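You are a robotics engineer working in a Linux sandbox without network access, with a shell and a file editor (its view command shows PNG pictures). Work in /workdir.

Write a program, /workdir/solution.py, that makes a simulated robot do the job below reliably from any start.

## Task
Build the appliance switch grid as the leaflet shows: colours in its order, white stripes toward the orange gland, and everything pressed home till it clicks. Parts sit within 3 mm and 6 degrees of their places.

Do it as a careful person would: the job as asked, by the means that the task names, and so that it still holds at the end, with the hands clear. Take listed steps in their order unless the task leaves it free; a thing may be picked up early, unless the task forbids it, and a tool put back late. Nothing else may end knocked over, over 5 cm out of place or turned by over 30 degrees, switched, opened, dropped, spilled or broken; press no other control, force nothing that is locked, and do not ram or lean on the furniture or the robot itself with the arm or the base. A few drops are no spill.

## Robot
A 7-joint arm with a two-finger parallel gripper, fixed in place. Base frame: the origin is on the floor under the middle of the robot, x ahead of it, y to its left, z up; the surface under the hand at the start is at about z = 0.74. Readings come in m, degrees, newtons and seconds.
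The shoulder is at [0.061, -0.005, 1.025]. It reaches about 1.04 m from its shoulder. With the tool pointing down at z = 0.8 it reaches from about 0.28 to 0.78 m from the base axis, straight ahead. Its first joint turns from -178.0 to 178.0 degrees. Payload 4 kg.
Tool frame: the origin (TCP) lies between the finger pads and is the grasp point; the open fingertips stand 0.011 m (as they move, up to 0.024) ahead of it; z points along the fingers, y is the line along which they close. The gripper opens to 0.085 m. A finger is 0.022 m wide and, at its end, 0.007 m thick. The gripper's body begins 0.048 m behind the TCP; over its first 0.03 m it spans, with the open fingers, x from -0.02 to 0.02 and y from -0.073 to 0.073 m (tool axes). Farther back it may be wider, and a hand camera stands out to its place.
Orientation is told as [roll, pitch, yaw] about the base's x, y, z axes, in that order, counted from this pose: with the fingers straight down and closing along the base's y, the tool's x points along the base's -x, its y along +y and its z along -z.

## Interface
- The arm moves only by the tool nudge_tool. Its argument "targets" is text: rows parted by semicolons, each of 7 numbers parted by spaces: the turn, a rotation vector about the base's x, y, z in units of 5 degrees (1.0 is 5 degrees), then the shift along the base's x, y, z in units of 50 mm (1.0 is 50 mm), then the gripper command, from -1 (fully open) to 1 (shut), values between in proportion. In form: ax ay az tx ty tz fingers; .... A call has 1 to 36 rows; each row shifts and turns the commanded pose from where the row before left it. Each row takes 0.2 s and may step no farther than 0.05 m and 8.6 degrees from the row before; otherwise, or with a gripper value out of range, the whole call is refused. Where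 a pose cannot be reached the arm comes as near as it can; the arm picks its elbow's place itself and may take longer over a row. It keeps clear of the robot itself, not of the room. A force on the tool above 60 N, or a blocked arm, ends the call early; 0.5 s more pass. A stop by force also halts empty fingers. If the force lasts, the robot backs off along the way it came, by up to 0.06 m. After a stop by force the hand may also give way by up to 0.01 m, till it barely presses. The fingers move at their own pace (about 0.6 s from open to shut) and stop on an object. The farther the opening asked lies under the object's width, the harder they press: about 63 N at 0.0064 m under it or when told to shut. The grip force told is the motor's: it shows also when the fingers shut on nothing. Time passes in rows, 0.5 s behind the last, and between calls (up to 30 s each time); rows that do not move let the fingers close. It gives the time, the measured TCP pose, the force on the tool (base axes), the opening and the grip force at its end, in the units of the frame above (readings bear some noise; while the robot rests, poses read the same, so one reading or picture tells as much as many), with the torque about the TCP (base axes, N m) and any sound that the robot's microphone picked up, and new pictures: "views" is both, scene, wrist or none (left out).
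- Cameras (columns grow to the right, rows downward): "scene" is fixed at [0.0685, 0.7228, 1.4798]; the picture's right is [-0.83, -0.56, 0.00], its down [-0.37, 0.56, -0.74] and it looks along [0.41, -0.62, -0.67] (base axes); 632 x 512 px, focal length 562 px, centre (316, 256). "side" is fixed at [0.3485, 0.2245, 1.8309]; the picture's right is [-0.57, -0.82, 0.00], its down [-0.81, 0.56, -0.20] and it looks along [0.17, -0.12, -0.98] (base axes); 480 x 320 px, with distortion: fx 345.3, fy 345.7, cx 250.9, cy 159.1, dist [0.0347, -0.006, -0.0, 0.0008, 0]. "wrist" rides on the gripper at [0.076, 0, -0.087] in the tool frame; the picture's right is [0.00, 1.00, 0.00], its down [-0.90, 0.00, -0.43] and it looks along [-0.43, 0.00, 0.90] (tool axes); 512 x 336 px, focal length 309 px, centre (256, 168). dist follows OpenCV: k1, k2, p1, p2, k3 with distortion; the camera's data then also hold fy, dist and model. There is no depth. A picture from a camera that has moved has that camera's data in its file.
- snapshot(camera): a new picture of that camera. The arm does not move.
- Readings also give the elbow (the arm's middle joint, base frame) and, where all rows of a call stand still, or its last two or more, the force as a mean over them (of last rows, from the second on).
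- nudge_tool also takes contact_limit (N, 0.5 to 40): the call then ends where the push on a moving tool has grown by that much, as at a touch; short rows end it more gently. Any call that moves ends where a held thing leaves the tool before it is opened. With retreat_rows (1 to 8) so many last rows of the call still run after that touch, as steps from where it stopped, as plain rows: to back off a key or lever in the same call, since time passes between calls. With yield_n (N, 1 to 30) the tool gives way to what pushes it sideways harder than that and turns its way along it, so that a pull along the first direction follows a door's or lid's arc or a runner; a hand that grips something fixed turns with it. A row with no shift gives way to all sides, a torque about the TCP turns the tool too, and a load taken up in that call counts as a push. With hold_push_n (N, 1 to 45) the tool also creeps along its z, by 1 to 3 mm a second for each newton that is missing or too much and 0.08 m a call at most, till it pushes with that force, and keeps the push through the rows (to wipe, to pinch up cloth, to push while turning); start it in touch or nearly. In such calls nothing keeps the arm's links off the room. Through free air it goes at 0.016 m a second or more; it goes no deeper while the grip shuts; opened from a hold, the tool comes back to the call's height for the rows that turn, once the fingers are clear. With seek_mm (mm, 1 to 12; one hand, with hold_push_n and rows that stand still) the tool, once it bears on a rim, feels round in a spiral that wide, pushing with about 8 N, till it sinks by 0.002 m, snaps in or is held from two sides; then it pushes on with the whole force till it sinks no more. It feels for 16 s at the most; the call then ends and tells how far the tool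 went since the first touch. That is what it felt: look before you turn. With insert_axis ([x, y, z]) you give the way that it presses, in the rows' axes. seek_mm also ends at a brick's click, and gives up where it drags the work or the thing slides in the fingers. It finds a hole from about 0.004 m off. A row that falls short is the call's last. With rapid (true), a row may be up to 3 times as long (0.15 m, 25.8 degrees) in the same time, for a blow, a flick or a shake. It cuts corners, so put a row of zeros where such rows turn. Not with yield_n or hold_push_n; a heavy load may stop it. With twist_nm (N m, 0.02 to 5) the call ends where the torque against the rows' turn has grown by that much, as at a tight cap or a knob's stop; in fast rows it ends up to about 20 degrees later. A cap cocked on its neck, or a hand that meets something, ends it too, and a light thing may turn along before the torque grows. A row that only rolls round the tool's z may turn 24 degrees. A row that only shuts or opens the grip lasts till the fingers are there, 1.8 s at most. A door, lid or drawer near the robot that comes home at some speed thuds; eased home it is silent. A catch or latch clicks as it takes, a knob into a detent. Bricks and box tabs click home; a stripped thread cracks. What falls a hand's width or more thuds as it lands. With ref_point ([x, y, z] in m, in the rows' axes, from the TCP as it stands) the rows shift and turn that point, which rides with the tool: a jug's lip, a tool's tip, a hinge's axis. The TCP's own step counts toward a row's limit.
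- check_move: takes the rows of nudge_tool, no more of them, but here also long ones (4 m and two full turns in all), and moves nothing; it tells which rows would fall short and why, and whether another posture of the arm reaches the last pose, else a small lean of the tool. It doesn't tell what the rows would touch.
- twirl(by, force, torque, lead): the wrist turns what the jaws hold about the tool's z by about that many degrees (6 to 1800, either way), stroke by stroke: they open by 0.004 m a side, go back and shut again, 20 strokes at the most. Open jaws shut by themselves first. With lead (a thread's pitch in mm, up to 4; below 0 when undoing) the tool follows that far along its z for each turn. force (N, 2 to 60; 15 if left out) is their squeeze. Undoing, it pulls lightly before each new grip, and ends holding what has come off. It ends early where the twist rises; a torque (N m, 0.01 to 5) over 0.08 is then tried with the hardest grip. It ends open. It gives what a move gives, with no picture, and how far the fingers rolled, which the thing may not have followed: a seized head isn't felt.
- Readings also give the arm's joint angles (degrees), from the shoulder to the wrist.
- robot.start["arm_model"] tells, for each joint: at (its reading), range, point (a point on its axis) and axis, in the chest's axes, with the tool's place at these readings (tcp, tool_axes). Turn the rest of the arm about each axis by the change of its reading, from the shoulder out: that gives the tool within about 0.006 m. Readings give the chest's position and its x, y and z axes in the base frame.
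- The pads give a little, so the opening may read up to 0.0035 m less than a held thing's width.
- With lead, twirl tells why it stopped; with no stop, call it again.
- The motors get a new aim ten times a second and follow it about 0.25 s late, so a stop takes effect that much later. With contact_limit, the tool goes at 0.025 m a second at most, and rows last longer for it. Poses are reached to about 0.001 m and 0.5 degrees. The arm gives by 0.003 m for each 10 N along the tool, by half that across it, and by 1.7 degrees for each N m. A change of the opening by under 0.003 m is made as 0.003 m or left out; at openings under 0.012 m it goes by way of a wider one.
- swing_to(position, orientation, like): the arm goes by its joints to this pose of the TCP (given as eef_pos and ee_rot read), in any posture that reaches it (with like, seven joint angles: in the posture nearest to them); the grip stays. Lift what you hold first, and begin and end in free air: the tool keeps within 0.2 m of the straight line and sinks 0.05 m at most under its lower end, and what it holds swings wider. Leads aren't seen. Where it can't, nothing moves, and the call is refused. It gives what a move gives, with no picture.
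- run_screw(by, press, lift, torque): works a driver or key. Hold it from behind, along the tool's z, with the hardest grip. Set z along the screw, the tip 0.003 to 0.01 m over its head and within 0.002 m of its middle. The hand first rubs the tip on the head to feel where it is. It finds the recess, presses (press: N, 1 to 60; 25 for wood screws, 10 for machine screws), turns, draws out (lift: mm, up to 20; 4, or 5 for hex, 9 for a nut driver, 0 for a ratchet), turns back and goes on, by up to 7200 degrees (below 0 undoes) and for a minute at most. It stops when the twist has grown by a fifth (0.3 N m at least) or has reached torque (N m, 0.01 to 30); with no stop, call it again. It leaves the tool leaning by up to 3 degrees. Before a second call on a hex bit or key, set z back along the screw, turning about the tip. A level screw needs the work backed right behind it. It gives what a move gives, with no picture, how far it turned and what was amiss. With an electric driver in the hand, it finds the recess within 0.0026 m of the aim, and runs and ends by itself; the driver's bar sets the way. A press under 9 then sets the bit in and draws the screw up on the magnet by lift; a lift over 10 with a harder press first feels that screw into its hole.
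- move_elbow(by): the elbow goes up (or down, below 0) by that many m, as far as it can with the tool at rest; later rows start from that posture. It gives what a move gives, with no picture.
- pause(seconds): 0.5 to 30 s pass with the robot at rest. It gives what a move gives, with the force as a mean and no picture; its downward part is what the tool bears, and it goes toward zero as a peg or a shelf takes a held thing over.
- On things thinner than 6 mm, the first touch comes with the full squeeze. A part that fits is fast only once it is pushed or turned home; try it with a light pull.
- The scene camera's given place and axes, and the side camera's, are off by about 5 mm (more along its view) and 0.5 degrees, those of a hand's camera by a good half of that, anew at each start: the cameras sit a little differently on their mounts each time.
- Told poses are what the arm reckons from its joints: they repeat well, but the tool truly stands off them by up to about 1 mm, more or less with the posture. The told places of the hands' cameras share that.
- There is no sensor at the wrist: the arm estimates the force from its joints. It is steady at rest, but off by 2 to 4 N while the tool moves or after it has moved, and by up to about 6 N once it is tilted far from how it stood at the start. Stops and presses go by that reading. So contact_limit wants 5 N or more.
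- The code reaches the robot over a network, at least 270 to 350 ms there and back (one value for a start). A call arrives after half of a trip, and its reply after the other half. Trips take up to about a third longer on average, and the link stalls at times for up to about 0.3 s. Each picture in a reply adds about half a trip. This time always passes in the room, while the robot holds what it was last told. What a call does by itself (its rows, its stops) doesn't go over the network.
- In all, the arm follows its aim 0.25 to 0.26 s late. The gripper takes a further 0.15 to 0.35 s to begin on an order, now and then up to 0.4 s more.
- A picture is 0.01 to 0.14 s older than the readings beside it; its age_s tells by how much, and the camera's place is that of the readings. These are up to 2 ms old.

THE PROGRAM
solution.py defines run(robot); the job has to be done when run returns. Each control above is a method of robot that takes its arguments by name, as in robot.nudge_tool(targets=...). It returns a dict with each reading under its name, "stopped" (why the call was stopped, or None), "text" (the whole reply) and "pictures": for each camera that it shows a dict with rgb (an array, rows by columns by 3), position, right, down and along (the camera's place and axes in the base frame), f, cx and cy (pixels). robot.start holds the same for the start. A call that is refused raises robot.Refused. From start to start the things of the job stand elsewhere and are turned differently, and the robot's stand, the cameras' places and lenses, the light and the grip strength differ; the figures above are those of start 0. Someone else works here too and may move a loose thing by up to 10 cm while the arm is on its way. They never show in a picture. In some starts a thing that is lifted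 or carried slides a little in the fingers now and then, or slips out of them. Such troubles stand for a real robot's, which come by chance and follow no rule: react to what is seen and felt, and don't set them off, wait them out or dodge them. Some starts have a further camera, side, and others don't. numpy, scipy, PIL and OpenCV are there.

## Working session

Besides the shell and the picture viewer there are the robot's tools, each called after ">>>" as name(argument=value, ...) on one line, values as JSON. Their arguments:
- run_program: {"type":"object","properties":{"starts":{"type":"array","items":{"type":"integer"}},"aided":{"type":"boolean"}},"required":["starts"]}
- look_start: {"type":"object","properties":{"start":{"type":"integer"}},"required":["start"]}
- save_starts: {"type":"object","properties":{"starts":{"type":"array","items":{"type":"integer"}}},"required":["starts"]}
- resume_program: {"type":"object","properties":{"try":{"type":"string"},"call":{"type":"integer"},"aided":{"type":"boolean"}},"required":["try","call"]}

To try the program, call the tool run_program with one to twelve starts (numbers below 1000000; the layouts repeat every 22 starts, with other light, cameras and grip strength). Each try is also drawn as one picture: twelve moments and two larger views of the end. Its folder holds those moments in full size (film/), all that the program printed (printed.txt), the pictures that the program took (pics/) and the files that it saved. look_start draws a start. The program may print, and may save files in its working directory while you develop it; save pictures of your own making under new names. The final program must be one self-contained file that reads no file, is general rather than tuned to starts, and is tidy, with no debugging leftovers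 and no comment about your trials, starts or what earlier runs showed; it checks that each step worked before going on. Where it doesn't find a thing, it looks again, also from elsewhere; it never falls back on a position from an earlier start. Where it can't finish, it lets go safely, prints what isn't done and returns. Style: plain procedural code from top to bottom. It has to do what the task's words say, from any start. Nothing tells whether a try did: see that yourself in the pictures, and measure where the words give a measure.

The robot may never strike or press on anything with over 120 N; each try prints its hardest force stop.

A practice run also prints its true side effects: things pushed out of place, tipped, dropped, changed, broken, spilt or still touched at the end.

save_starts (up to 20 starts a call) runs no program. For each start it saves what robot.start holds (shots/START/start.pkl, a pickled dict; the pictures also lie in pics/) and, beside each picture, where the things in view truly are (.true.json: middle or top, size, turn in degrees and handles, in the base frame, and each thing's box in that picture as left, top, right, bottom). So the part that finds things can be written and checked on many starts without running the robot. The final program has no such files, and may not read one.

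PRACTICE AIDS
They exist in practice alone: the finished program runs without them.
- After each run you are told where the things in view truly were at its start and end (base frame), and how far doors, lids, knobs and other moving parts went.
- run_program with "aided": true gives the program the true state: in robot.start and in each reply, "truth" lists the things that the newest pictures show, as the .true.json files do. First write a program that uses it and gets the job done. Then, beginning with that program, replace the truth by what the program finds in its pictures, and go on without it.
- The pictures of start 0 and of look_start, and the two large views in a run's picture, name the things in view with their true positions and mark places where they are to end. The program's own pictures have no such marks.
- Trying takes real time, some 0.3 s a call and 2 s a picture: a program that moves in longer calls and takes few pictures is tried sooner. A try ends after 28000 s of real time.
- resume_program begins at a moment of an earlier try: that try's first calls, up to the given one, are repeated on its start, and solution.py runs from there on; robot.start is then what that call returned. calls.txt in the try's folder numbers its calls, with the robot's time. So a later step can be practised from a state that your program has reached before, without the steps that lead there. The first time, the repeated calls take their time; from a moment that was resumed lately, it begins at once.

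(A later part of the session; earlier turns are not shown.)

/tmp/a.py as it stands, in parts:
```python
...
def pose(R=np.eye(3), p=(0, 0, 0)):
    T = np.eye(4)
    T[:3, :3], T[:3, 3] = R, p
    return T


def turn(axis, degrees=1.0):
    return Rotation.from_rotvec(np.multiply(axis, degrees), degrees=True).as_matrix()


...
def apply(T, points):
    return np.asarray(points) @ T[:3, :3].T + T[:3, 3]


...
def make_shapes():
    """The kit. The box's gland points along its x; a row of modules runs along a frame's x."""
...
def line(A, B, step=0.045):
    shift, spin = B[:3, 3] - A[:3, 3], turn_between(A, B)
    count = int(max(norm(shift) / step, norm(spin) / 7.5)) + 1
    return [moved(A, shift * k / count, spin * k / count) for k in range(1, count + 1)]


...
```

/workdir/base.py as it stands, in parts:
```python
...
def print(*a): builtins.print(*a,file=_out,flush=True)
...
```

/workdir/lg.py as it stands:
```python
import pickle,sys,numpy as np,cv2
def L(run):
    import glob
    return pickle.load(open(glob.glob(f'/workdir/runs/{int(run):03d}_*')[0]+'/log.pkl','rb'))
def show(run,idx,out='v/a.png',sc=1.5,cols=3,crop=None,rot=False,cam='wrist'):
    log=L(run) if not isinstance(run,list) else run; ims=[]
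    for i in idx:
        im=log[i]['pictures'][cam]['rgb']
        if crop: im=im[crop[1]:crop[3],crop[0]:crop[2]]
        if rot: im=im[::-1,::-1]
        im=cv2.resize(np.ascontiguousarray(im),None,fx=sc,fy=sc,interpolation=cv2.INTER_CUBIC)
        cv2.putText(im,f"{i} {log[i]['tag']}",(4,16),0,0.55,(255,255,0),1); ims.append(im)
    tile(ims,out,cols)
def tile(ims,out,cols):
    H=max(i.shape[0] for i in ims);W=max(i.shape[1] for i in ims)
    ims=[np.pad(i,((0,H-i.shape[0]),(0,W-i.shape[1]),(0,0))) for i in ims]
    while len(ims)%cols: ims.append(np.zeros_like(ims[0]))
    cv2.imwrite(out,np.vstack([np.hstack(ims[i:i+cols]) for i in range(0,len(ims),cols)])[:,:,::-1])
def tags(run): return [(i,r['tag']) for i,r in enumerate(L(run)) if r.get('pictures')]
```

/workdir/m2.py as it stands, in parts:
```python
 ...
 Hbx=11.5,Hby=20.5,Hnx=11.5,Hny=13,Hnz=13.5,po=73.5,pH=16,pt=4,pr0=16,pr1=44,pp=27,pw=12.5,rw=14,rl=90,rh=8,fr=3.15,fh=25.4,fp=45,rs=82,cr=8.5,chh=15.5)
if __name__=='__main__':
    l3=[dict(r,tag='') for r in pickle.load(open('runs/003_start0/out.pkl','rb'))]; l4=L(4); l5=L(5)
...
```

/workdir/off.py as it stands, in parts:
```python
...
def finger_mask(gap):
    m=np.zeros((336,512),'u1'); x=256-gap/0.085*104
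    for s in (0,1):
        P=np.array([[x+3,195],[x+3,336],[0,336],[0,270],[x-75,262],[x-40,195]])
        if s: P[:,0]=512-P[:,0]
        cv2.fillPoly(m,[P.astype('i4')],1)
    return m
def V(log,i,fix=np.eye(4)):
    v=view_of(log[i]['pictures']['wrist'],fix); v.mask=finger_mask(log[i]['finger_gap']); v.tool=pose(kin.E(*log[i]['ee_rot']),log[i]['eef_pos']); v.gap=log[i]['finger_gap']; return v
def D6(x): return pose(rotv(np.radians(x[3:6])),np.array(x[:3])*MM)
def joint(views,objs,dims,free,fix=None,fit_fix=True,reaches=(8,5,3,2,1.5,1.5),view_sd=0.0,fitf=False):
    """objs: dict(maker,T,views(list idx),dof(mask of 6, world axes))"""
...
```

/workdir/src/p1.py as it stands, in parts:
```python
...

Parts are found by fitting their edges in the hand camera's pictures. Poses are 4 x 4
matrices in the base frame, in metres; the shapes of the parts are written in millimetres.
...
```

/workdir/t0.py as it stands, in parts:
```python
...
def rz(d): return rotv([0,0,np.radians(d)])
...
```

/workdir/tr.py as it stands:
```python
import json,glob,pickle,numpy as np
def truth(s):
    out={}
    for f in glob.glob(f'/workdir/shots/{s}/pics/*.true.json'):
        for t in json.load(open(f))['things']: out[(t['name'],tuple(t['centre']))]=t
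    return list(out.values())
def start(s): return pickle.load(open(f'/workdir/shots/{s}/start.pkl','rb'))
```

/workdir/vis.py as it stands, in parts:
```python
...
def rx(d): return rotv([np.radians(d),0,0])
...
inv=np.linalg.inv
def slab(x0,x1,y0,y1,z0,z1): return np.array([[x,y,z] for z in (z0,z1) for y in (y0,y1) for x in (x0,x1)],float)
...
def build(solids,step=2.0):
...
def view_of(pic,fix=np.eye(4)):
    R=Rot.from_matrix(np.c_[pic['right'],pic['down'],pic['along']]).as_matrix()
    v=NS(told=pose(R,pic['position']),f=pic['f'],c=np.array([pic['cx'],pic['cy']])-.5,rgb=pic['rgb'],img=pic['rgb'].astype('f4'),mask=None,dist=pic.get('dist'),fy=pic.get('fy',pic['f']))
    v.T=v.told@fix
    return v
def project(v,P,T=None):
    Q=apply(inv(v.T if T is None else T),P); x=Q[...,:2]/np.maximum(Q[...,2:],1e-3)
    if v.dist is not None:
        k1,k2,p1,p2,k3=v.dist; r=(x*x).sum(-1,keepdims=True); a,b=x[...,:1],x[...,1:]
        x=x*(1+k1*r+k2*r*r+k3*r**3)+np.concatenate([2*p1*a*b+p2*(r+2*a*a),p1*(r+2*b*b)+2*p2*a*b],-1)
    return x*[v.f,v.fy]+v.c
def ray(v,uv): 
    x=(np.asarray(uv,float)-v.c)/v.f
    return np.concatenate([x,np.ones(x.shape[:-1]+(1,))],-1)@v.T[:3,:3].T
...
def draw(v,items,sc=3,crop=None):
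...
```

```bash
cd /workdir; cut -c1-160 runs/013_start0/out.txt | sed "s/{'contact_limit': 8}/CL/; s/None//"
```

```text
0 start 0.0 [0.509, -0.1421, 1.0413] [0.0, 0.0, 0.1] F [0.0, 0.0, 0.0] gap 0.0851 0.0 q [9.5, 26.0, 43.4, 79.8, -17.8, 81.1, -146.3]  
like [-0. 25.  0. 82. -0. 72. 90.]
1 swing 12.9 [0.5394, -0.0001, 1.0004] [-0.2, -0.1, -89.9] F [-0.6, 0.5, -0.3] gap 0.0851 0.2 q [-1.0, 25.5, -1.3, 82.0, 0.7, 72.7, 89.7]  
[ 20.  20. -20.] 1 0 {} [ 0.6  0.3 -0.5] [-0.1, -0.1, -90.0] [1.1, 0.1, -0.5] 13.9 
[-20. -20.   0.] 1 0 {} [0.4 0.1 0.5] [0.1, 0.1, -90.0] [0.4, 1.0, 0.9] 15.0 
[  0.   0. -10.] 1 0 {} [ 0.  -0.2 -0.7] [-0.1, 0.0, -90.0] [-0.2, 0.9, -0.2] 16.0 
[ 0.  0. -3.] 1 0 CL [ 1.2  0.3 -0.4] [-0.1, 0.0, -90.0] [-0.3, 0.1, 1.3] 17.1 
[ 0.  0. -3.] 1 0 CL [ 0.6 -0.4 -0.5] [0.0, 0.0, -90.0] [0.6, 0.8, 1.5] 18.1 
[ 0.  0. -3.] 1 0 CL [ 0.3 -0.4 -0.7] [-0.1, 0.0, -90.0] [-0.1, 1.7, 1.9] 19.2 
[ 0.  0. -3.] 1 0 CL [ 0.6 -0.3 -0.5] [-0.1, 0.0, -90.0] [0.9, 0.6, 1.3] 20.2 
[ 0.  0. -3.] 1 0 CL [ 0.6 -0.2 -0.8] [0.0, 0.0, -90.0] [1.1, 0.6, 0.6] 21.2 
[ 0.  0. -3.] 1 0 CL [ 0.5 -0.3 -1. ] [-0.1, 0.0, -90.0] [1.1, 0.5, 1.3] 22.2 
[ 0.5  0.  -3. ] 1 0 CL [ 0.8  0.5 -0.8] [-0.1, 0.0, -90.0] [0.9, 1.4, 1.3] 23.3 
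[ 0.5  0.  -3. ] 1 0 CL [ 0.5  0.2 -0.8] [-0.1, 0.0, -90.0] [1.7, 1.6, 0.3] 24.4 
[ 0.5  0.  -3. ] 1 0 CL [ 0.4 -0.3 -0.7] [-0.1, 0.0, -90.1] [1.0, 1.1, 0.5] 25.4 
[ 0.  -0.5 -3. ] 1 0 CL [ 0.8  0.6 -0.6] [0.0, 0.0, -90.0] [0.6, 1.1, 0.5] 26.5 
[ 0.  -0.5 -3. ] 1 0 CL [ 0.5 -0.6 -0.6] [-0.1, 0.0, -90.0] [0.5, 0.2, 0.6] 27.6 
[ 0.  -0.5 -3. ] 1 0 CL [ 0.6 -0.  -0.7] [0.0, 0.0, -90.0] [0.4, 0.1, 0.7] 28.6 
[  0.   0. -10.] 4 0 CL [ 0.4 -0.7 -0.4] [-0.1, 0.0, -90.0] [-0.6, 0.6, 0.6] 30.3 
[  0.   0. -10.] 4 0 CL [ 0.4 -0.  -0.8] [-0.1, 0.0, -90.0] [-0.6, 0.3, 1.1] 31.9 
[  0.   0. -10.] 4 0 CL [ 1.2 -0.2 -0.2] [0.0, 0.0, -90.0] [-1.6, 0.4, 0.7] 33.6 
[ 0.  0. 20.] 1 0 {} [ 0.4 -0.1 -0.5] [0.0, 0.0, -90.0] [1.2, 0.7, 0.2] 34.6 
[ 0.  0. -3.] 1 0 {} [ 1.  -0.2 -0.6] [0.0, 0.0, -90.0] [-0.4, 2.1, 0.2] 35.7 
[ 0.  0. -3.] 1 0 {} [ 0.8  0.5 -0.4] [0.0, 0.0, -90.0] [-0.3, 0.8, 0.7] 36.9 
[ 0.  0. -3.] 1 0 {} [ 0.8  0.2 -0.7] [-0.1, 0.0, -90.0] [0.6, 0.4, 0.4] 38.0 
[ 0.  0. -3.] 1 0 {} [ 0.9 -0.  -0.8] [-0.1, 0.0, -90.0] [0.3, 0.6, 0.7] 39.1 
[ 0.  0. -3.] 1 0 {} [ 0.8 -0.  -0.9] [0.0, 0.0, -90.0] [0.2, 0.0, 1.2] 40.1 
[ 0.  0. -3.] 3 3 {} [ 0.9 -0.  -0.9] [0.0, 0.0, -90.0] [-0.1, 0.5, 1.0] 42.2 
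[ 0.  0. -3.] 3 3 {} [1.1 0.1 0.2] [0.0, 0.0, -90.0] [0.0, 0.2, 1.3] 44.2 
[ 0.  0. -3.] 3 3 {} [ 1.1 -0.1  0.1] [0.0, 0.0, -90.0] [0.8, 0.6, 0.4] 46.2 
[0. 0. 0.] 1 3 {} [ 1.1 -0.1  0.1] [0.0, 0.0, -90.0] [0.7, 0.5, 0.5] 48.0 
[0. 0. 0.] 1 3 {} [ 1.1 -0.1  0.1] [0.0, 0.0, -90.0] [0.7, 0.5, 0.4] 49.6 
[0. 0. 0.] 1 3 {} [ 1.1 -0.1  0.1] [0.0, 0.0, -90.0] [0.7, 0.5, 0.4] 51.3 
[ 0.   0.  -1.2] 1 0 {} [ 1.2 -0.1 -0.6] [0.0, 0.0, -90.0] [0.9, 0.8, 0.4] 52.3 
[ 0.   0.  -1.2] 1 0 {} [ 1.1 -0.1 -0.2] [0.0, 0.0, -90.0] [1.0, 0.4, 0.6] 53.3 
[ 0.   0.  -1.2] 1 0 {} [ 1.1 -0.2 -0.2] [0.0, 0.0, -90.0] [0.7, -0.1, 1.1] 54.4 
[ 0.   0.  -0.5] 1 0 {} [ 1.4 -0.2  0.2] [0.0, 0.0, -90.0] [0.5, 0.3, 1.0] 55.4 
[ 0.   0.  -0.5] 1 0 {} [ 1.   0.1 -0.3] [0.0, 0.0, -90.0] [0.4, 0.0, 1.4] 56.5 
[ 0.   0.  -0.5] 1 0 {} [ 1.1 -0.  -0.7] [0.0, 0.0, -90.0] [0.2, 0.0, 1.2] 57.6 
like [  22.   59.    0.   18.   -0.  103. -112.]
2 swing 68.8 [0.6797, 0.2503, 1.0] [-0.1, -0.1, 90.1] F [1.0, 1.2, -1.3] gap 0.0851 0.1 q [22.1, 59.0, 2.0, 18.6, -1.9, 102.4, -111.4]  
[ 20.  20. -20.] 1 0 {} [-7.9 -8.1  7.6] [-0.2, -0.1, 90.0] [0.0, -0.3, 0.3] 70.1 
[-20. -20.   0.] 1 0 {} [-8.2 -8.2  8.1] [-0.2, -0.2, 90.0] [-0.9, 1.6, 0.8] 71.7 
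[  0.   0. -10.] 1 0 {} [-8.2 -8.1  7.6] [-0.2, -0.2, 90.0] [0.5, 1.5, 0.8] 72.8 
[ 0.  0. -3.] 1 0 CL [-8.5 -8.2  7.4] [-0.1, -0.2, 90.0] [-0.9, 1.9, 1.1] 73.8 
[ 0.  0. -3.] 1 0 CL [-8.4 -8.   7.4] [-0.1, -0.2, 90.0] [-0.3, 1.8, 1.0] 74.9 
[ 0.  0. -3.] 1 0 CL [-8.  -8.2  6.9] [-0.2, -0.2, 90.0] [-0.9, 1.0, 0.5] 75.9 
[ 0.  0. -3.] 1 0 CL [-8.4 -8.   6.8] [-0.1, -0.2, 90.0] [-0.6, 0.5, 0.2] 77.0 
[ 0.  0. -3.] 1 0 CL [-8.2 -8.1  7. ] [-0.1, -0.2, 90.0] [-0.8, 0.9, 0.2] 78.1 
[ 0.  0. -3.] 1 0 CL [-7.9 -7.9  7.4] [-0.2, -0.2, 90.0] [-0.5, 0.5, 1.3] 79.1 
[ 0.5  0.  -3. ] 1 0 CL [-8.5 -8.2  7.5] [-0.1, -0.2, 90.0] [-0.6, 0.8, 1.2] 80.2 
[ 0.5  0.  -3. ] 1 0 CL [-8.3 -7.8  6.8] [-0.1, -0.1, 90.0] [-0.1, 0.2, 0.1] 81.2 
[ 0.5  0.  -3. ] 1 0 CL [-8.4 -8.7  6.7] [-0.1, -0.2, 90.0] [1.1, 0.9, -0.9] 82.3 
[ 0.  -0.5 -3. ] 1 0 CL [-8.1 -7.9  6.7] [-0.1, -0.2, 90.0] [0.0, 1.3, -0.4] 83.4 
[ 0.  -0.5 -3. ] 1 0 CL [-8.1 -7.7  7.1] [-0.1, -0.2, 90.0] [0.1, 1.1, -0.9] 84.5 
[ 0.  -0.5 -3. ] 1 0 CL [-8.1 -9.   6.5] [-0.1, -0.2, 90.0] [-0.2, 0.4, 0.3] 85.5 
[  0.   0. -10.] 4 0 CL [-8.2 -8.1  6.9] [-0.1, -0.2, 90.0] [0.0, 1.1, -0.9] 87.2 
[  0.   0. -10.] 4 0 CL [-7.9 -8.2  6.9] [-0.1, -0.2, 90.0] [1.1, 0.4, 0.2] 88.8 
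[  0.   0. -10.] 4 0 CL [-7.6 -8.1  6.9] [-0.1, -0.1, 90.0] [0.6, 1.6, 1.0] 90.5 
[ 0.  0. 20.] 1 0 {} [-8.2 -8.2  7.6] [-0.2, -0.1, 90.0] [0.0, 1.4, -0.7] 91.5 
[ 0.  0. -3.] 1 0 {} [-7.9 -7.9  6.9] [-0.1, -0.2, 90.0] [0.7, 0.1, 0.2] 92.6 
[ 0.  0. -3.] 1 0 {} [-8.  -7.9  6.7] [-0.1, -0.2, 90.0] [0.4, 1.1, 0.3] 93.6 
[ 0.  0. -3.] 1 0 {} [-7.9 -8.1  6.9] [-0.1, -0.2, 90.0] [0.0, 0.9, 0.6] 94.7 
[ 0.  0. -3.] 1 0 {} [-7.6 -7.7  7.1] [-0.1, -0.2, 90.0] [0.0, 1.2, -0.1] 95.7 
[ 0.  0. -3.] 1 0 {} [-7.7 -8.2  7.1] [-0.1, -0.2, 90.0] [0.5, 1.7, 0.1] 96.7 
[ 0.  0. -3.] 3 3 {} [-7.6 -8.3  7.7] [-0.1, -0.2, 90.0] [0.1, 1.1, 1.7] 98.8 
[ 0.  0. -3.] 3 3 {} [-7.4 -8.3  7.1] [-0.1, -0.2, 90.0] [-0.6, 1.0, 1.1] 100.8 
[ 0.  0. -3.] 3 3 {} [-7.6 -8.3  6.5] [-0.1, -0.2, 90.0] [-0.6, 1.8, 1.5] 102.9 
[0. 0. 0.] 1 3 {} [-7.6 -8.3  6.6] [-0.1, -0.2, 90.0] [-0.7, 1.8, 1.6] 104.6 
[0. 0. 0.] 1 3 {} [-7.6 -8.3  6.6] [-0.1, -0.2, 90.0] [-0.6, 1.9, 1.6] 106.2 
[0. 0. 0.] 1 3 {} [-7.6 -8.3  6.6] [-0.1, -0.2, 90.0] [-0.7, 1.8, 1.6] 107.8 
[ 0.   0.  -1.2] 1 0 {} [-7.5 -8.3  7. ] [-0.2, -0.2, 90.0] [-0.8, 1.6, 1.4] 108.9 
[ 0.   0.  -1.2] 1 0 {} [-7.3 -8.1  7. ] [-0.2, -0.2, 90.0] [0.2, 1.6, 0.9] 109.9 
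[ 0.   0.  -1.2] 1 0 {} [-7.5 -8.2  7.1] [-0.1, -0.2, 90.0] [0.3, 1.2, 1.2] 111.0 
[ 0.   0.  -0.5] 1 0 {} [-7.5 -8.3  7.6] [-0.1, -0.2, 90.0] [0.4, 1.2, 1.3] 112.0 
[ 0.   0.  -0.5] 1 0 {} [-7.7 -8.2  7. ] [-0.1, -0.2, 90.0] [0.7, 0.9, 1.0] 113.1 
[ 0.   0.  -0.5] 1 0 {} [-7.7 -8.2  7.6] [-0.1, -0.2, 90.0] [0.9, 0.8, 1.3] 114.1 
```

```bash
cd /workdir; cat > cs.py <<'EOF'
import sys; sys.path[:0]=['/workdir','/tmp']
from tr import *; from a import *; import vis, off
import matplotlib; matplotlib.use('Agg'); import matplotlib.pyplot as plt
sh=make_shapes()
def true_pose(t):
    n=t['name']; c=np.array(t['centre']); k=n.split()[-1]
    if k in('switch','holder'):
        R=turn(Z,t['yaw'])@turn(Y,-85); return k,pose(R,c+R[:,2]*(0.0034 if k=='switch' else 0.0045)+Z*.0005)
    return k,pose(turn(Z,t['yaw']),c*[1,1,0]+Z*(0.765 if k=='plate' else 0.74))
if __name__=='__main__':
  fig,ax=plt.subplots(1,2,figsize=(18,9)); col={'washer':'g','fridge':'b','hood':'y','hob':'r','holder':'m','frame':'c','cap':'k','plate':'m'}
  for s in range(20):
    pic=start(s)['pictures']['wrist']; v=vis.view_of(pic); im=cv2.blur(v.img,(3,3))+4; L=np.log(im); F=np.dstack([L[...,0]-L[...,1],L[...,2]-L[...,1],L[...,1]])
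    fm=off.finger_mask(.085); w=np.median(F[:190].reshape(-1,3),0); F-=w; print(s,w.round(2),np.exp(w[2]).round())
    allm=fm.copy()
    for t in truth(s):
        k,T=true_pose(t)
        if k=='fuse': continue
        m=np.zeros(fm.shape,'u1')
        for so in sh[k].solids: cv2.fillConvexPoly(m,cv2.convexHull(vis.project(v,apply(T,so)).round().astype('i4')),1)
        allm|=m; m=cv2.erode(m,np.ones((5,5) if k!='frame' else (4,4)))&(1-fm); P=F[m>0]
        if len(P): 
            P=P[np.random.choice(len(P),40)]; c=col[t['name'].split()[0] if k=='switch' else k]
            ax[0].plot(P[:,0],P[:,1],c+'.',ms=2); ax[1].plot(P[:,2],P[:,1],c+'.',ms=2)
    P=F[cv2.dilate(allm,np.ones((9,9)))==0]; P=P[np.random.choice(len(P),700)]
    ax[0].plot(P[:,0],P[:,1],'.',color='orange',ms=1); ax[1].plot(P[:,2],P[:,1],'.',color='orange',ms=1)
  for a in ax: a.grid()
  plt.tight_layout(); plt.savefig('v/a.png',dpi=80)
EOF
python3 cs.py | tr '\n' ';'
```

```text
Traceback (most recent call last):
  File "/workdir/cs.py", line 3, in <module>
    import matplotlib; matplotlib.use('Agg'); import matplotlib.pyplot as plt
    ^^^^^^^^^^^^^^^^^
ModuleNotFoundError: No module named 'matplotlib'
```

View /workdir/v/a.png

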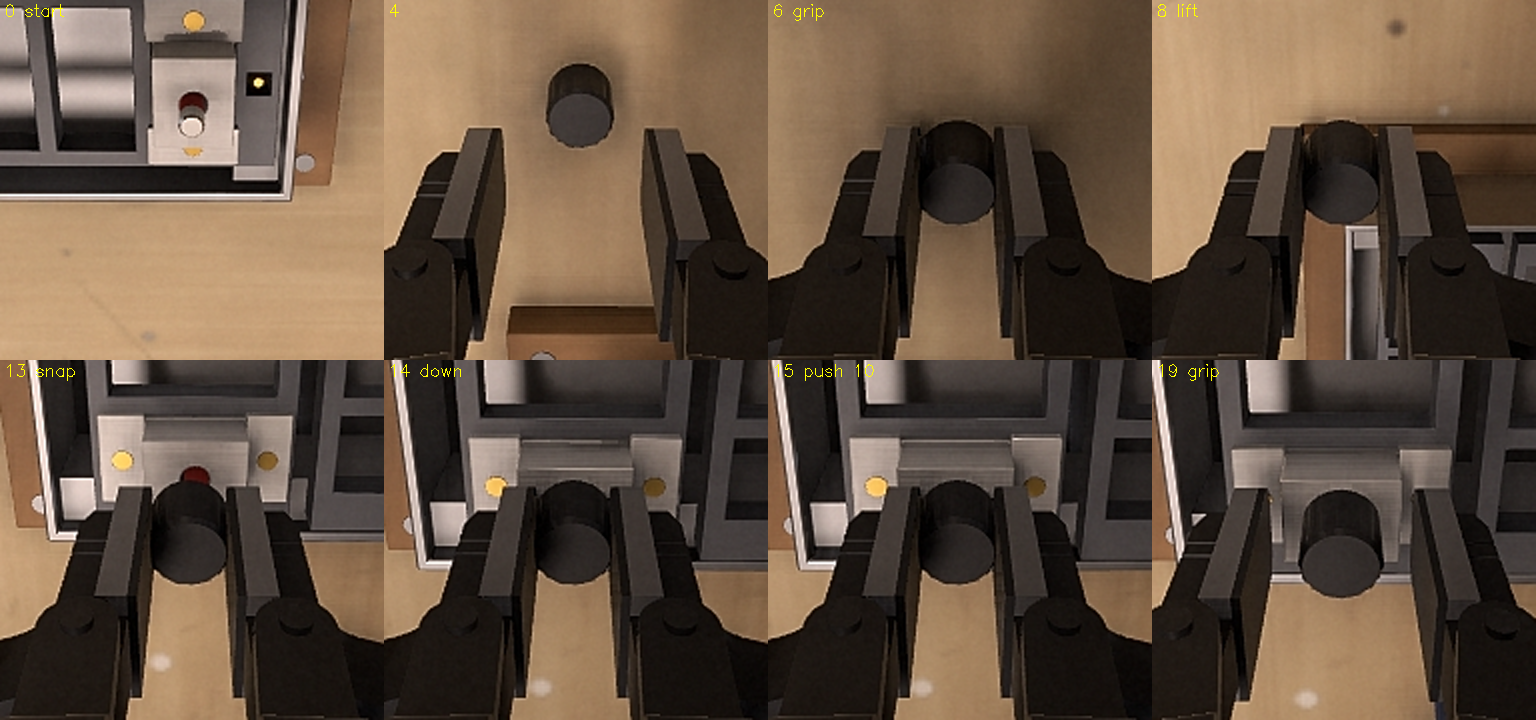

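```bash
cd /workdir; python3 - <<'EOF'
s=open('cs.py').read()
s=s.replace("import matplotlib; matplotlib.use('Agg'); import matplotlib.pyplot as plt","""
class Ax:
    def __init__(s,xr,yr,n=700):
        s.im=np.full((n,n,3),255,'u1'); s.xr,s.yr,s.n=xr,yr,n
        for g in np.arange(-3,3,.25):
            x,y=s.px(g,g); c=(200,)*3 if g else (90,)*3
            cv2.line(s.im,(x,0),(x,n),c); cv2.line(s.im,(0,y),(n,y),c); cv2.putText(s.im,'%g'%g,(x,n-4),0,.35,(0,0,0)); cv2.putText(s.im,'%g'%g,(0,y),0,.35,(0,0,0))
    def px(s,x,y): return int((x-s.xr[0])/(s.xr[1]-s.xr[0])*s.n),int((s.yr[1]-y)/(s.yr[1]-s.yr[0])*s.n)
    def plot(s,X,Y,c,color=None,ms=1):
        c=dict(g=(0,160,0),b=(255,0,0),y=(0,200,200),r=(0,0,255),m=(255,0,255),c=(200,200,0),k=(0,0,0)).get(c[0],(0,140,255))
        for x,y in zip(X,Y): cv2.circle(s.im,s.px(x,y),ms-1,c,-1)
""")
s=s.replace("fig,ax=plt.subplots(1,2,figsize=(18,9))","ax=[Ax((-1.5,2),(-2,1.5)),Ax((-2.5,1),(-2,1.5))]")
s=s.replace("  for a in ax: a.grid()\n  plt.tight_layout(); plt.savefig('v/a.png',dpi=80)","  cv2.imwrite('v/a.png',np.hstack([a.im for a in ax]))")
open('cs.py','w').write(s)
EOF
python3 cs.py | tr '\n' ';'
```

```text
0 [ 0.22 -0.29  5.05] 156.0;1 [ 0.22 -0.33  5.1 ] 163.0;2 [ 0.2  -0.34  5.05] 157.0;3 [ 0.16 -0.34  5.15] 172.0;4 [ 0.21 -0.32  4.56] 95.0;5 [ 0.21 -0.31  4.98] 145.0;6 [ 0.19 -0.28  5.17] 175.0;7 [ 0.18 -0.3   4.94] 140.0;8 [ 0.21 -0.3   5.23] 187.0;9 [ 0.2  -0.36  4.77] 118.0;10 [ 0.18 -0.32  4.95] 141.0;11 [ 0.17 -0.3   5.1 ] 164.0;12 [ 0.14 -0.3   4.88] 131.0;13 [ 0.14 -0.27  4.81] 122.0;14 [ 0.17 -0.32  4.98] 145.0;15 [ 0.21 -0.33  4.79] 120.0;16 [ 0.2  -0.32  4.91] 136.0;17 [ 0.12 -0.29  4.94] 140.0;18 [ 0.17 -0.27  5.12] 167.0;19 [ 0.15 -0.24  5.2 ] 182.0;
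```

View /workdir/v/a.png

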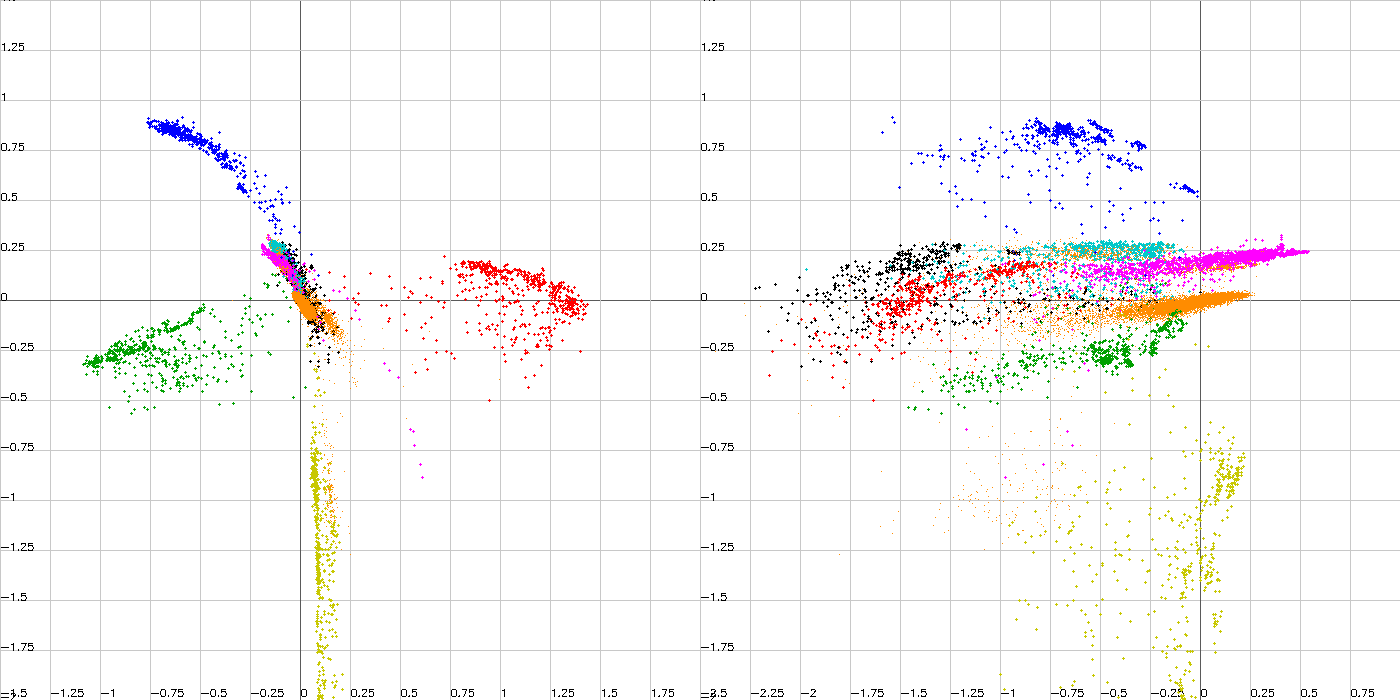

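```bash
cd /workdir; python3 -c "
from lg import *
t=tags(5);print(t)
i=[i for i,_ in t]
show(5,i[1:7],'v/a.png',1,3)"
```

```text
[(0, 'start'), (2, 'leaf'), (3, 'leaf'), (4, 'leaf'), (5, 'leaf'), (6, 'leaf'), (7, 'leaf'), (9, 'red'), (10, 'red'), (11, 'red'), (12, 'red'), (15, 'yellow'), (17, 'yellow'), (19, 'yellow'), (22, 'white'), (24, 'white'), (26, 'white'), (29, 'fuses'), (31, 'fuses'), (33, 'fuses'), (35, 'frame'), (36, 'frame'), (37, 'frame'), (40, 'plate'), (42, 'plate'), (44, 'plate'), (46, 'plate'), (49, 'plate low')]
```

View /workdir/v/a.png

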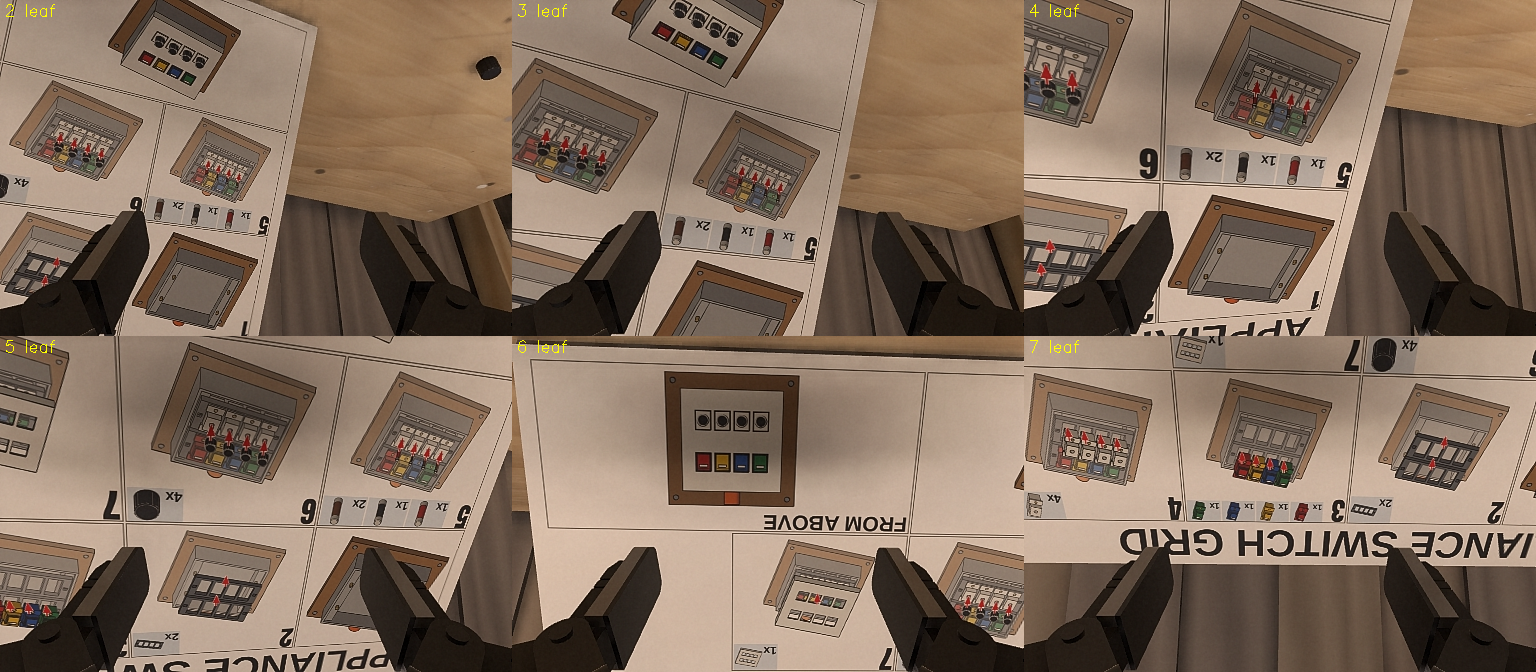

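```bash
cd /workdir; python3 -c "
from lg import *
log=L(5)
a=cv2.resize(np.ascontiguousarray(log[4]['pictures']['wrist']['rgb'][70:130,215:305][::-1,::-1]),None,fx=9,fy=9,interpolation=cv2.INTER_CUBIC)
b=cv2.resize(np.ascontiguousarray(log[5]['pictures']['wrist']['rgb'][80:140,375:465][::-1,::-1]),None,fx=9,fy=9,interpolation=cv2.INTER_CUBIC)
tile([np.clip(x*1.5,0,255).astype('u1') for x in (a,b)],'v/a.png',2)
"
cat > m5.py <<'EOF'
from off import *
log=L(5); fx=[1.14,2.84,-1.66,.2,-.29,-.22]
views=[V(log,i,D6(fx)) for i in (0,2,3,4,5,6,7)]
l12=L(12); 
mk=lambda d:[slab(-d['w'],d['w'],0,d['h'],-d['t'],0)]
for lean in (30,):
    R=rz(-87)@rx(90-lean); c=np.array([.858,.027,.873])
    T=pose(R,c-R@[0,.15,0])
    sc=view_of(log[0]['pictures']['scene'])
    for uv in ((67,117),(219,37),(160,258)): 
        p=ray(sc,uv); n=R[:,2]; t=(c-sc.T[:3,3])@n/(p@n); print(apply(inv(T),sc.T[:3,3]+t*p)*1000)
    objs=[dict(maker=mk,T=T,views=list(range(7)),dof=[0,1,2,3,4,5],step=5)]
    d,_,_=joint(views,objs,dict(w=188,h=300,t=1),['w','h'],fix=fx,fit_fix=False,reaches=(14,10,8,5,3,2))
    m=build(mk(d),5); tile([draw(v,[(m,objs[0]['T'])],1) for v in views+[sc]],'v/b.png',3)
EOF
python3 m5.py
```

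```text
[-196.65   299.628   -0.   ]
[228.393 299.513  -0.   ]
[-196.97   -2.24   -0.  ]
rms 0.373 fix [ 1.14  2.84 -1.66  0.2  -0.29 -0.22] fscale 0.0 {'w': 197.08, 'h': 325.5}
[770.738  18.326 745.956] [ 53.333  -0.005 -86.735]
```

View /workdir/v/a.png

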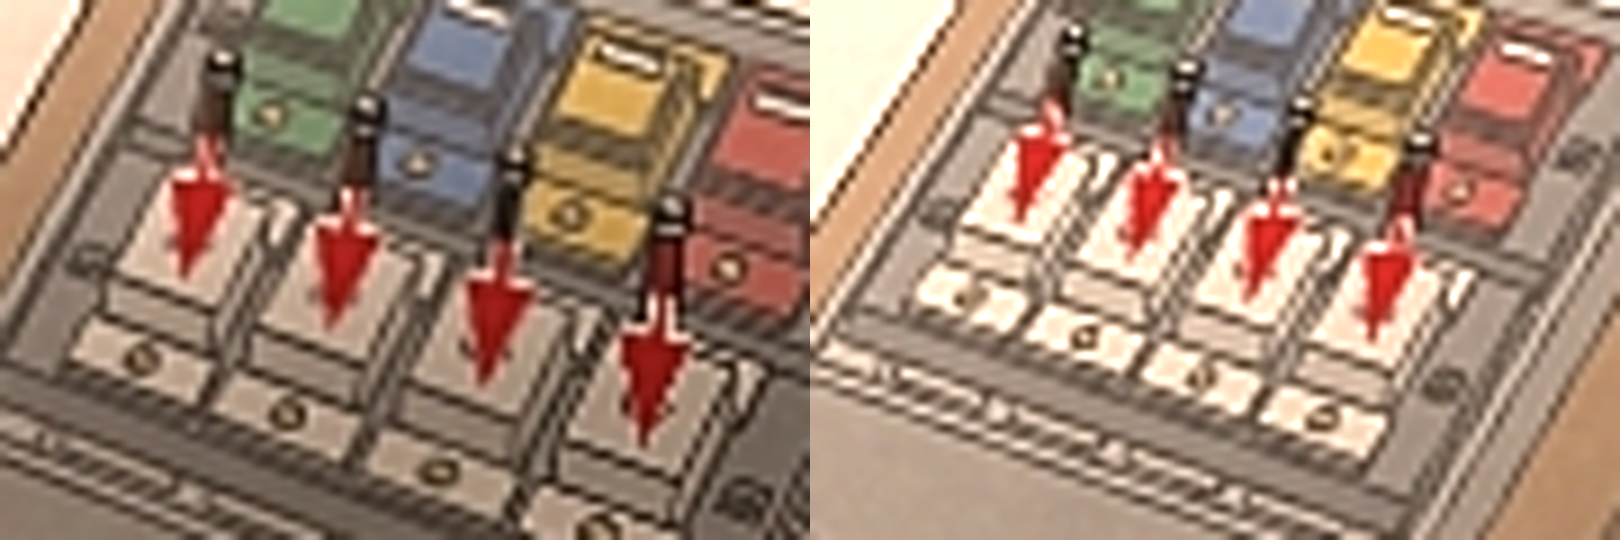

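```bash
cd /workdir; cat > m5.py <<'EOF'
from off import *
fx=[1.14,2.84,-1.66,.2,-.29,-.22]
log=L(5); views=[V(log,i,D6(fx)) for i in (0,2,3,4,5,6,7)]
mk=lambda d:[slab(-d['w'],d['w'],0,d['h'],-d['t'],0)]
T=pose(rz(-86.7)@rx(53.3),[.7707,.0183,.746]); T=T@pose(p=[.005,0,0])
sc=view_of(log[0]['pictures']['scene'])
objs=[dict(maker=mk,T=T,views=list(range(7)),dof=[0,1,2,3,4,5],step=5)]
d,_,_=joint(views,objs,dict(w=203,h=325,t=1),['w','h'],fix=fx,fit_fix=False,reaches=(14,10,8,5,3,2))
m=build(mk(d),5); ims=[draw(v,[(m,objs[0]['T'])],1) for v in [views[0],views[5],sc]]
print(apply(objs[0]['T'],[0,d['h']/2000,0]))
l9=L(9); sc=view_of(l9[0]['pictures']['scene']); ims.append(l9[0]['pictures']['scene']['rgb'])
tile(ims,'v/b.png',2)
EOF
python3 m5.py
```

```text
rms 0.403 fix [ 1.14  2.84 -1.66  0.2  -0.29 -0.22] fscale 0.0 {'w': 204.14, 'h': 330.86}
[766.382  16.515 750.941] [ 50.8     0.044 -87.093]
[0.871 0.022 0.879]
```

View /workdir/v/b.png

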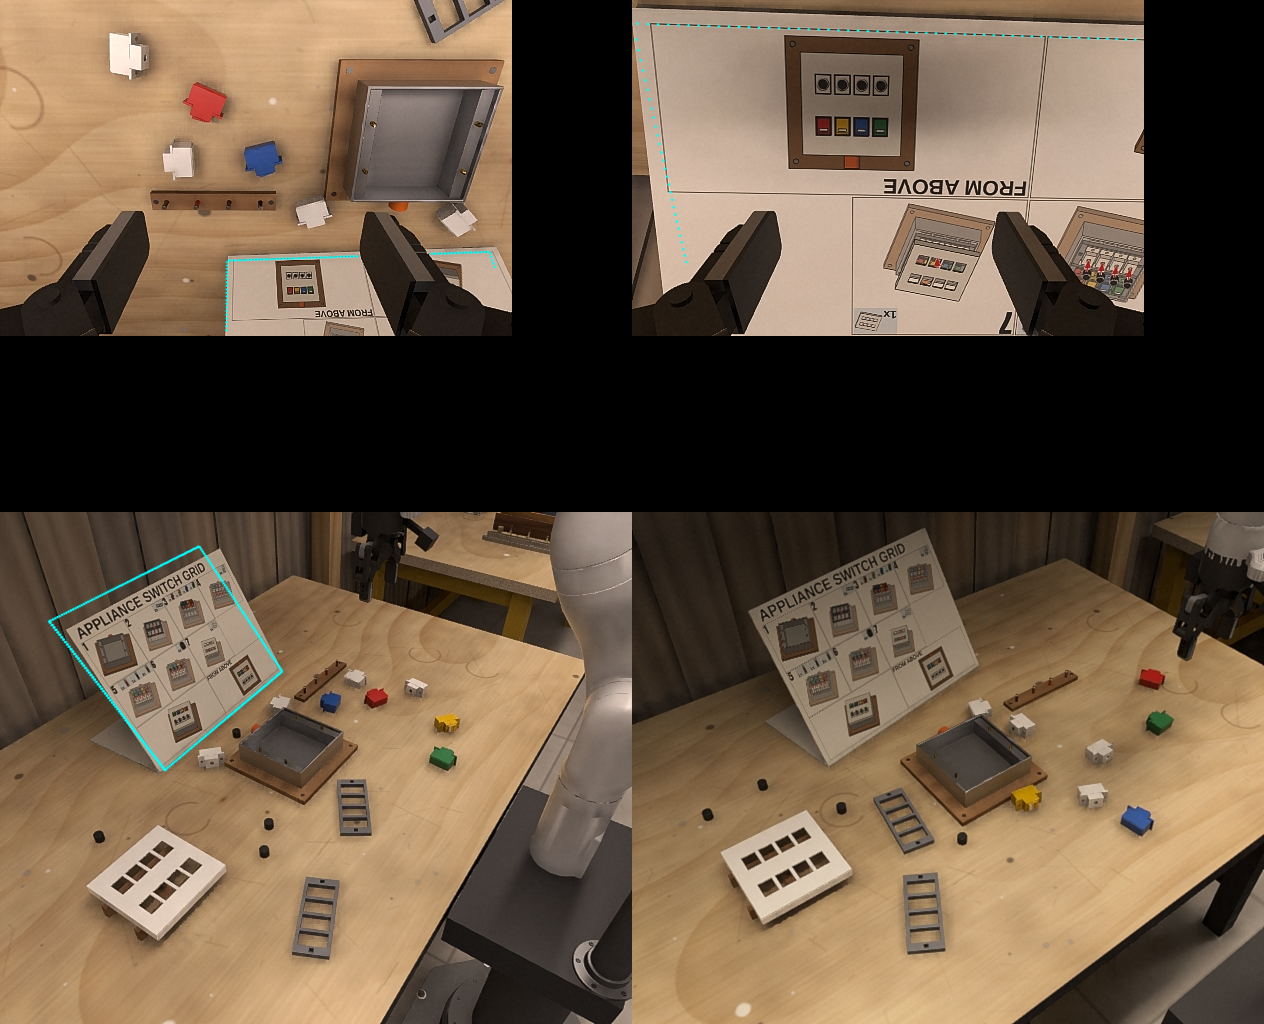

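```bash
cd /workdir; cat > m5.py <<'EOF'
from off import *
fx=[1.14,2.84,-1.66,.2,-.29,-.22]
log=L(5); sc=view_of(log[0]['pictures']['scene']); w0=V(log,0,D6(fx)); w2=V(log,2,D6(fx))
obs=[(sc,(-1,1),(66.5,117)),(sc,(1,1),(220,36.5)),(sc,(-1,0),(160,259)),(sc,(1,0),(284,161)),(w0,(1,0),(226.5,255)),(w2,(-1,0),(317,27))]
def res(x):
    T=pose(rz(x[2])@rx(x[3]),[x[0],x[1],.7425]); return np.concatenate([project(v,apply(T,[a*x[4],b*x[5],0]))-uv for v,(a,b),uv in obs])
s=least_squares(res,[.77,.02,-87,60,.21,.3]); print(s.x,s.fun.round(1))
EOF
python3 m5.py
```

```text
[  0.764   0.022 -87.249  60.878   0.211   0.31 ] [-0.7  0.3  0.7 -0.2  1.6  5.9 -0.8  0.9 -0.2  0.1 -1.8  0.4]
```

```bash
cd /workdir; python3 - <<'EOF'
from tr import *
print({(round(start(s)['pictures']['wrist']['f'],1),start(s)['pictures']['wrist']['cx'],start(s)['pictures']['wrist']['rgb'].shape,'dist' in start(s)['pictures']['wrist']) for s in range(20)})
print({k:v for k,v in start(3)['pictures']['wrist'].items() if k!='rgb'})
from lg import *
t=dict(tags(5)); show(5,[29,31,33,42,44,49],'v/a.png',1,3)
EOF
```

```text
{(308.6, 256.0, (336, 512, 3), False)}
{'position': array([ 0.4327, -0.1886,  1.0877]), 'right': array([-2.4e-03,  1.0e+00, -1.0e-04]), 'down': array([0.9029, 0.0022, 0.4299]), 'along': array([ 4.299e-01,  8.000e-04, -9.029e-01]), 'f': 308.6, 'cx': 256.0, 'cy': 168.0, 'age_s': 0.105}
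```

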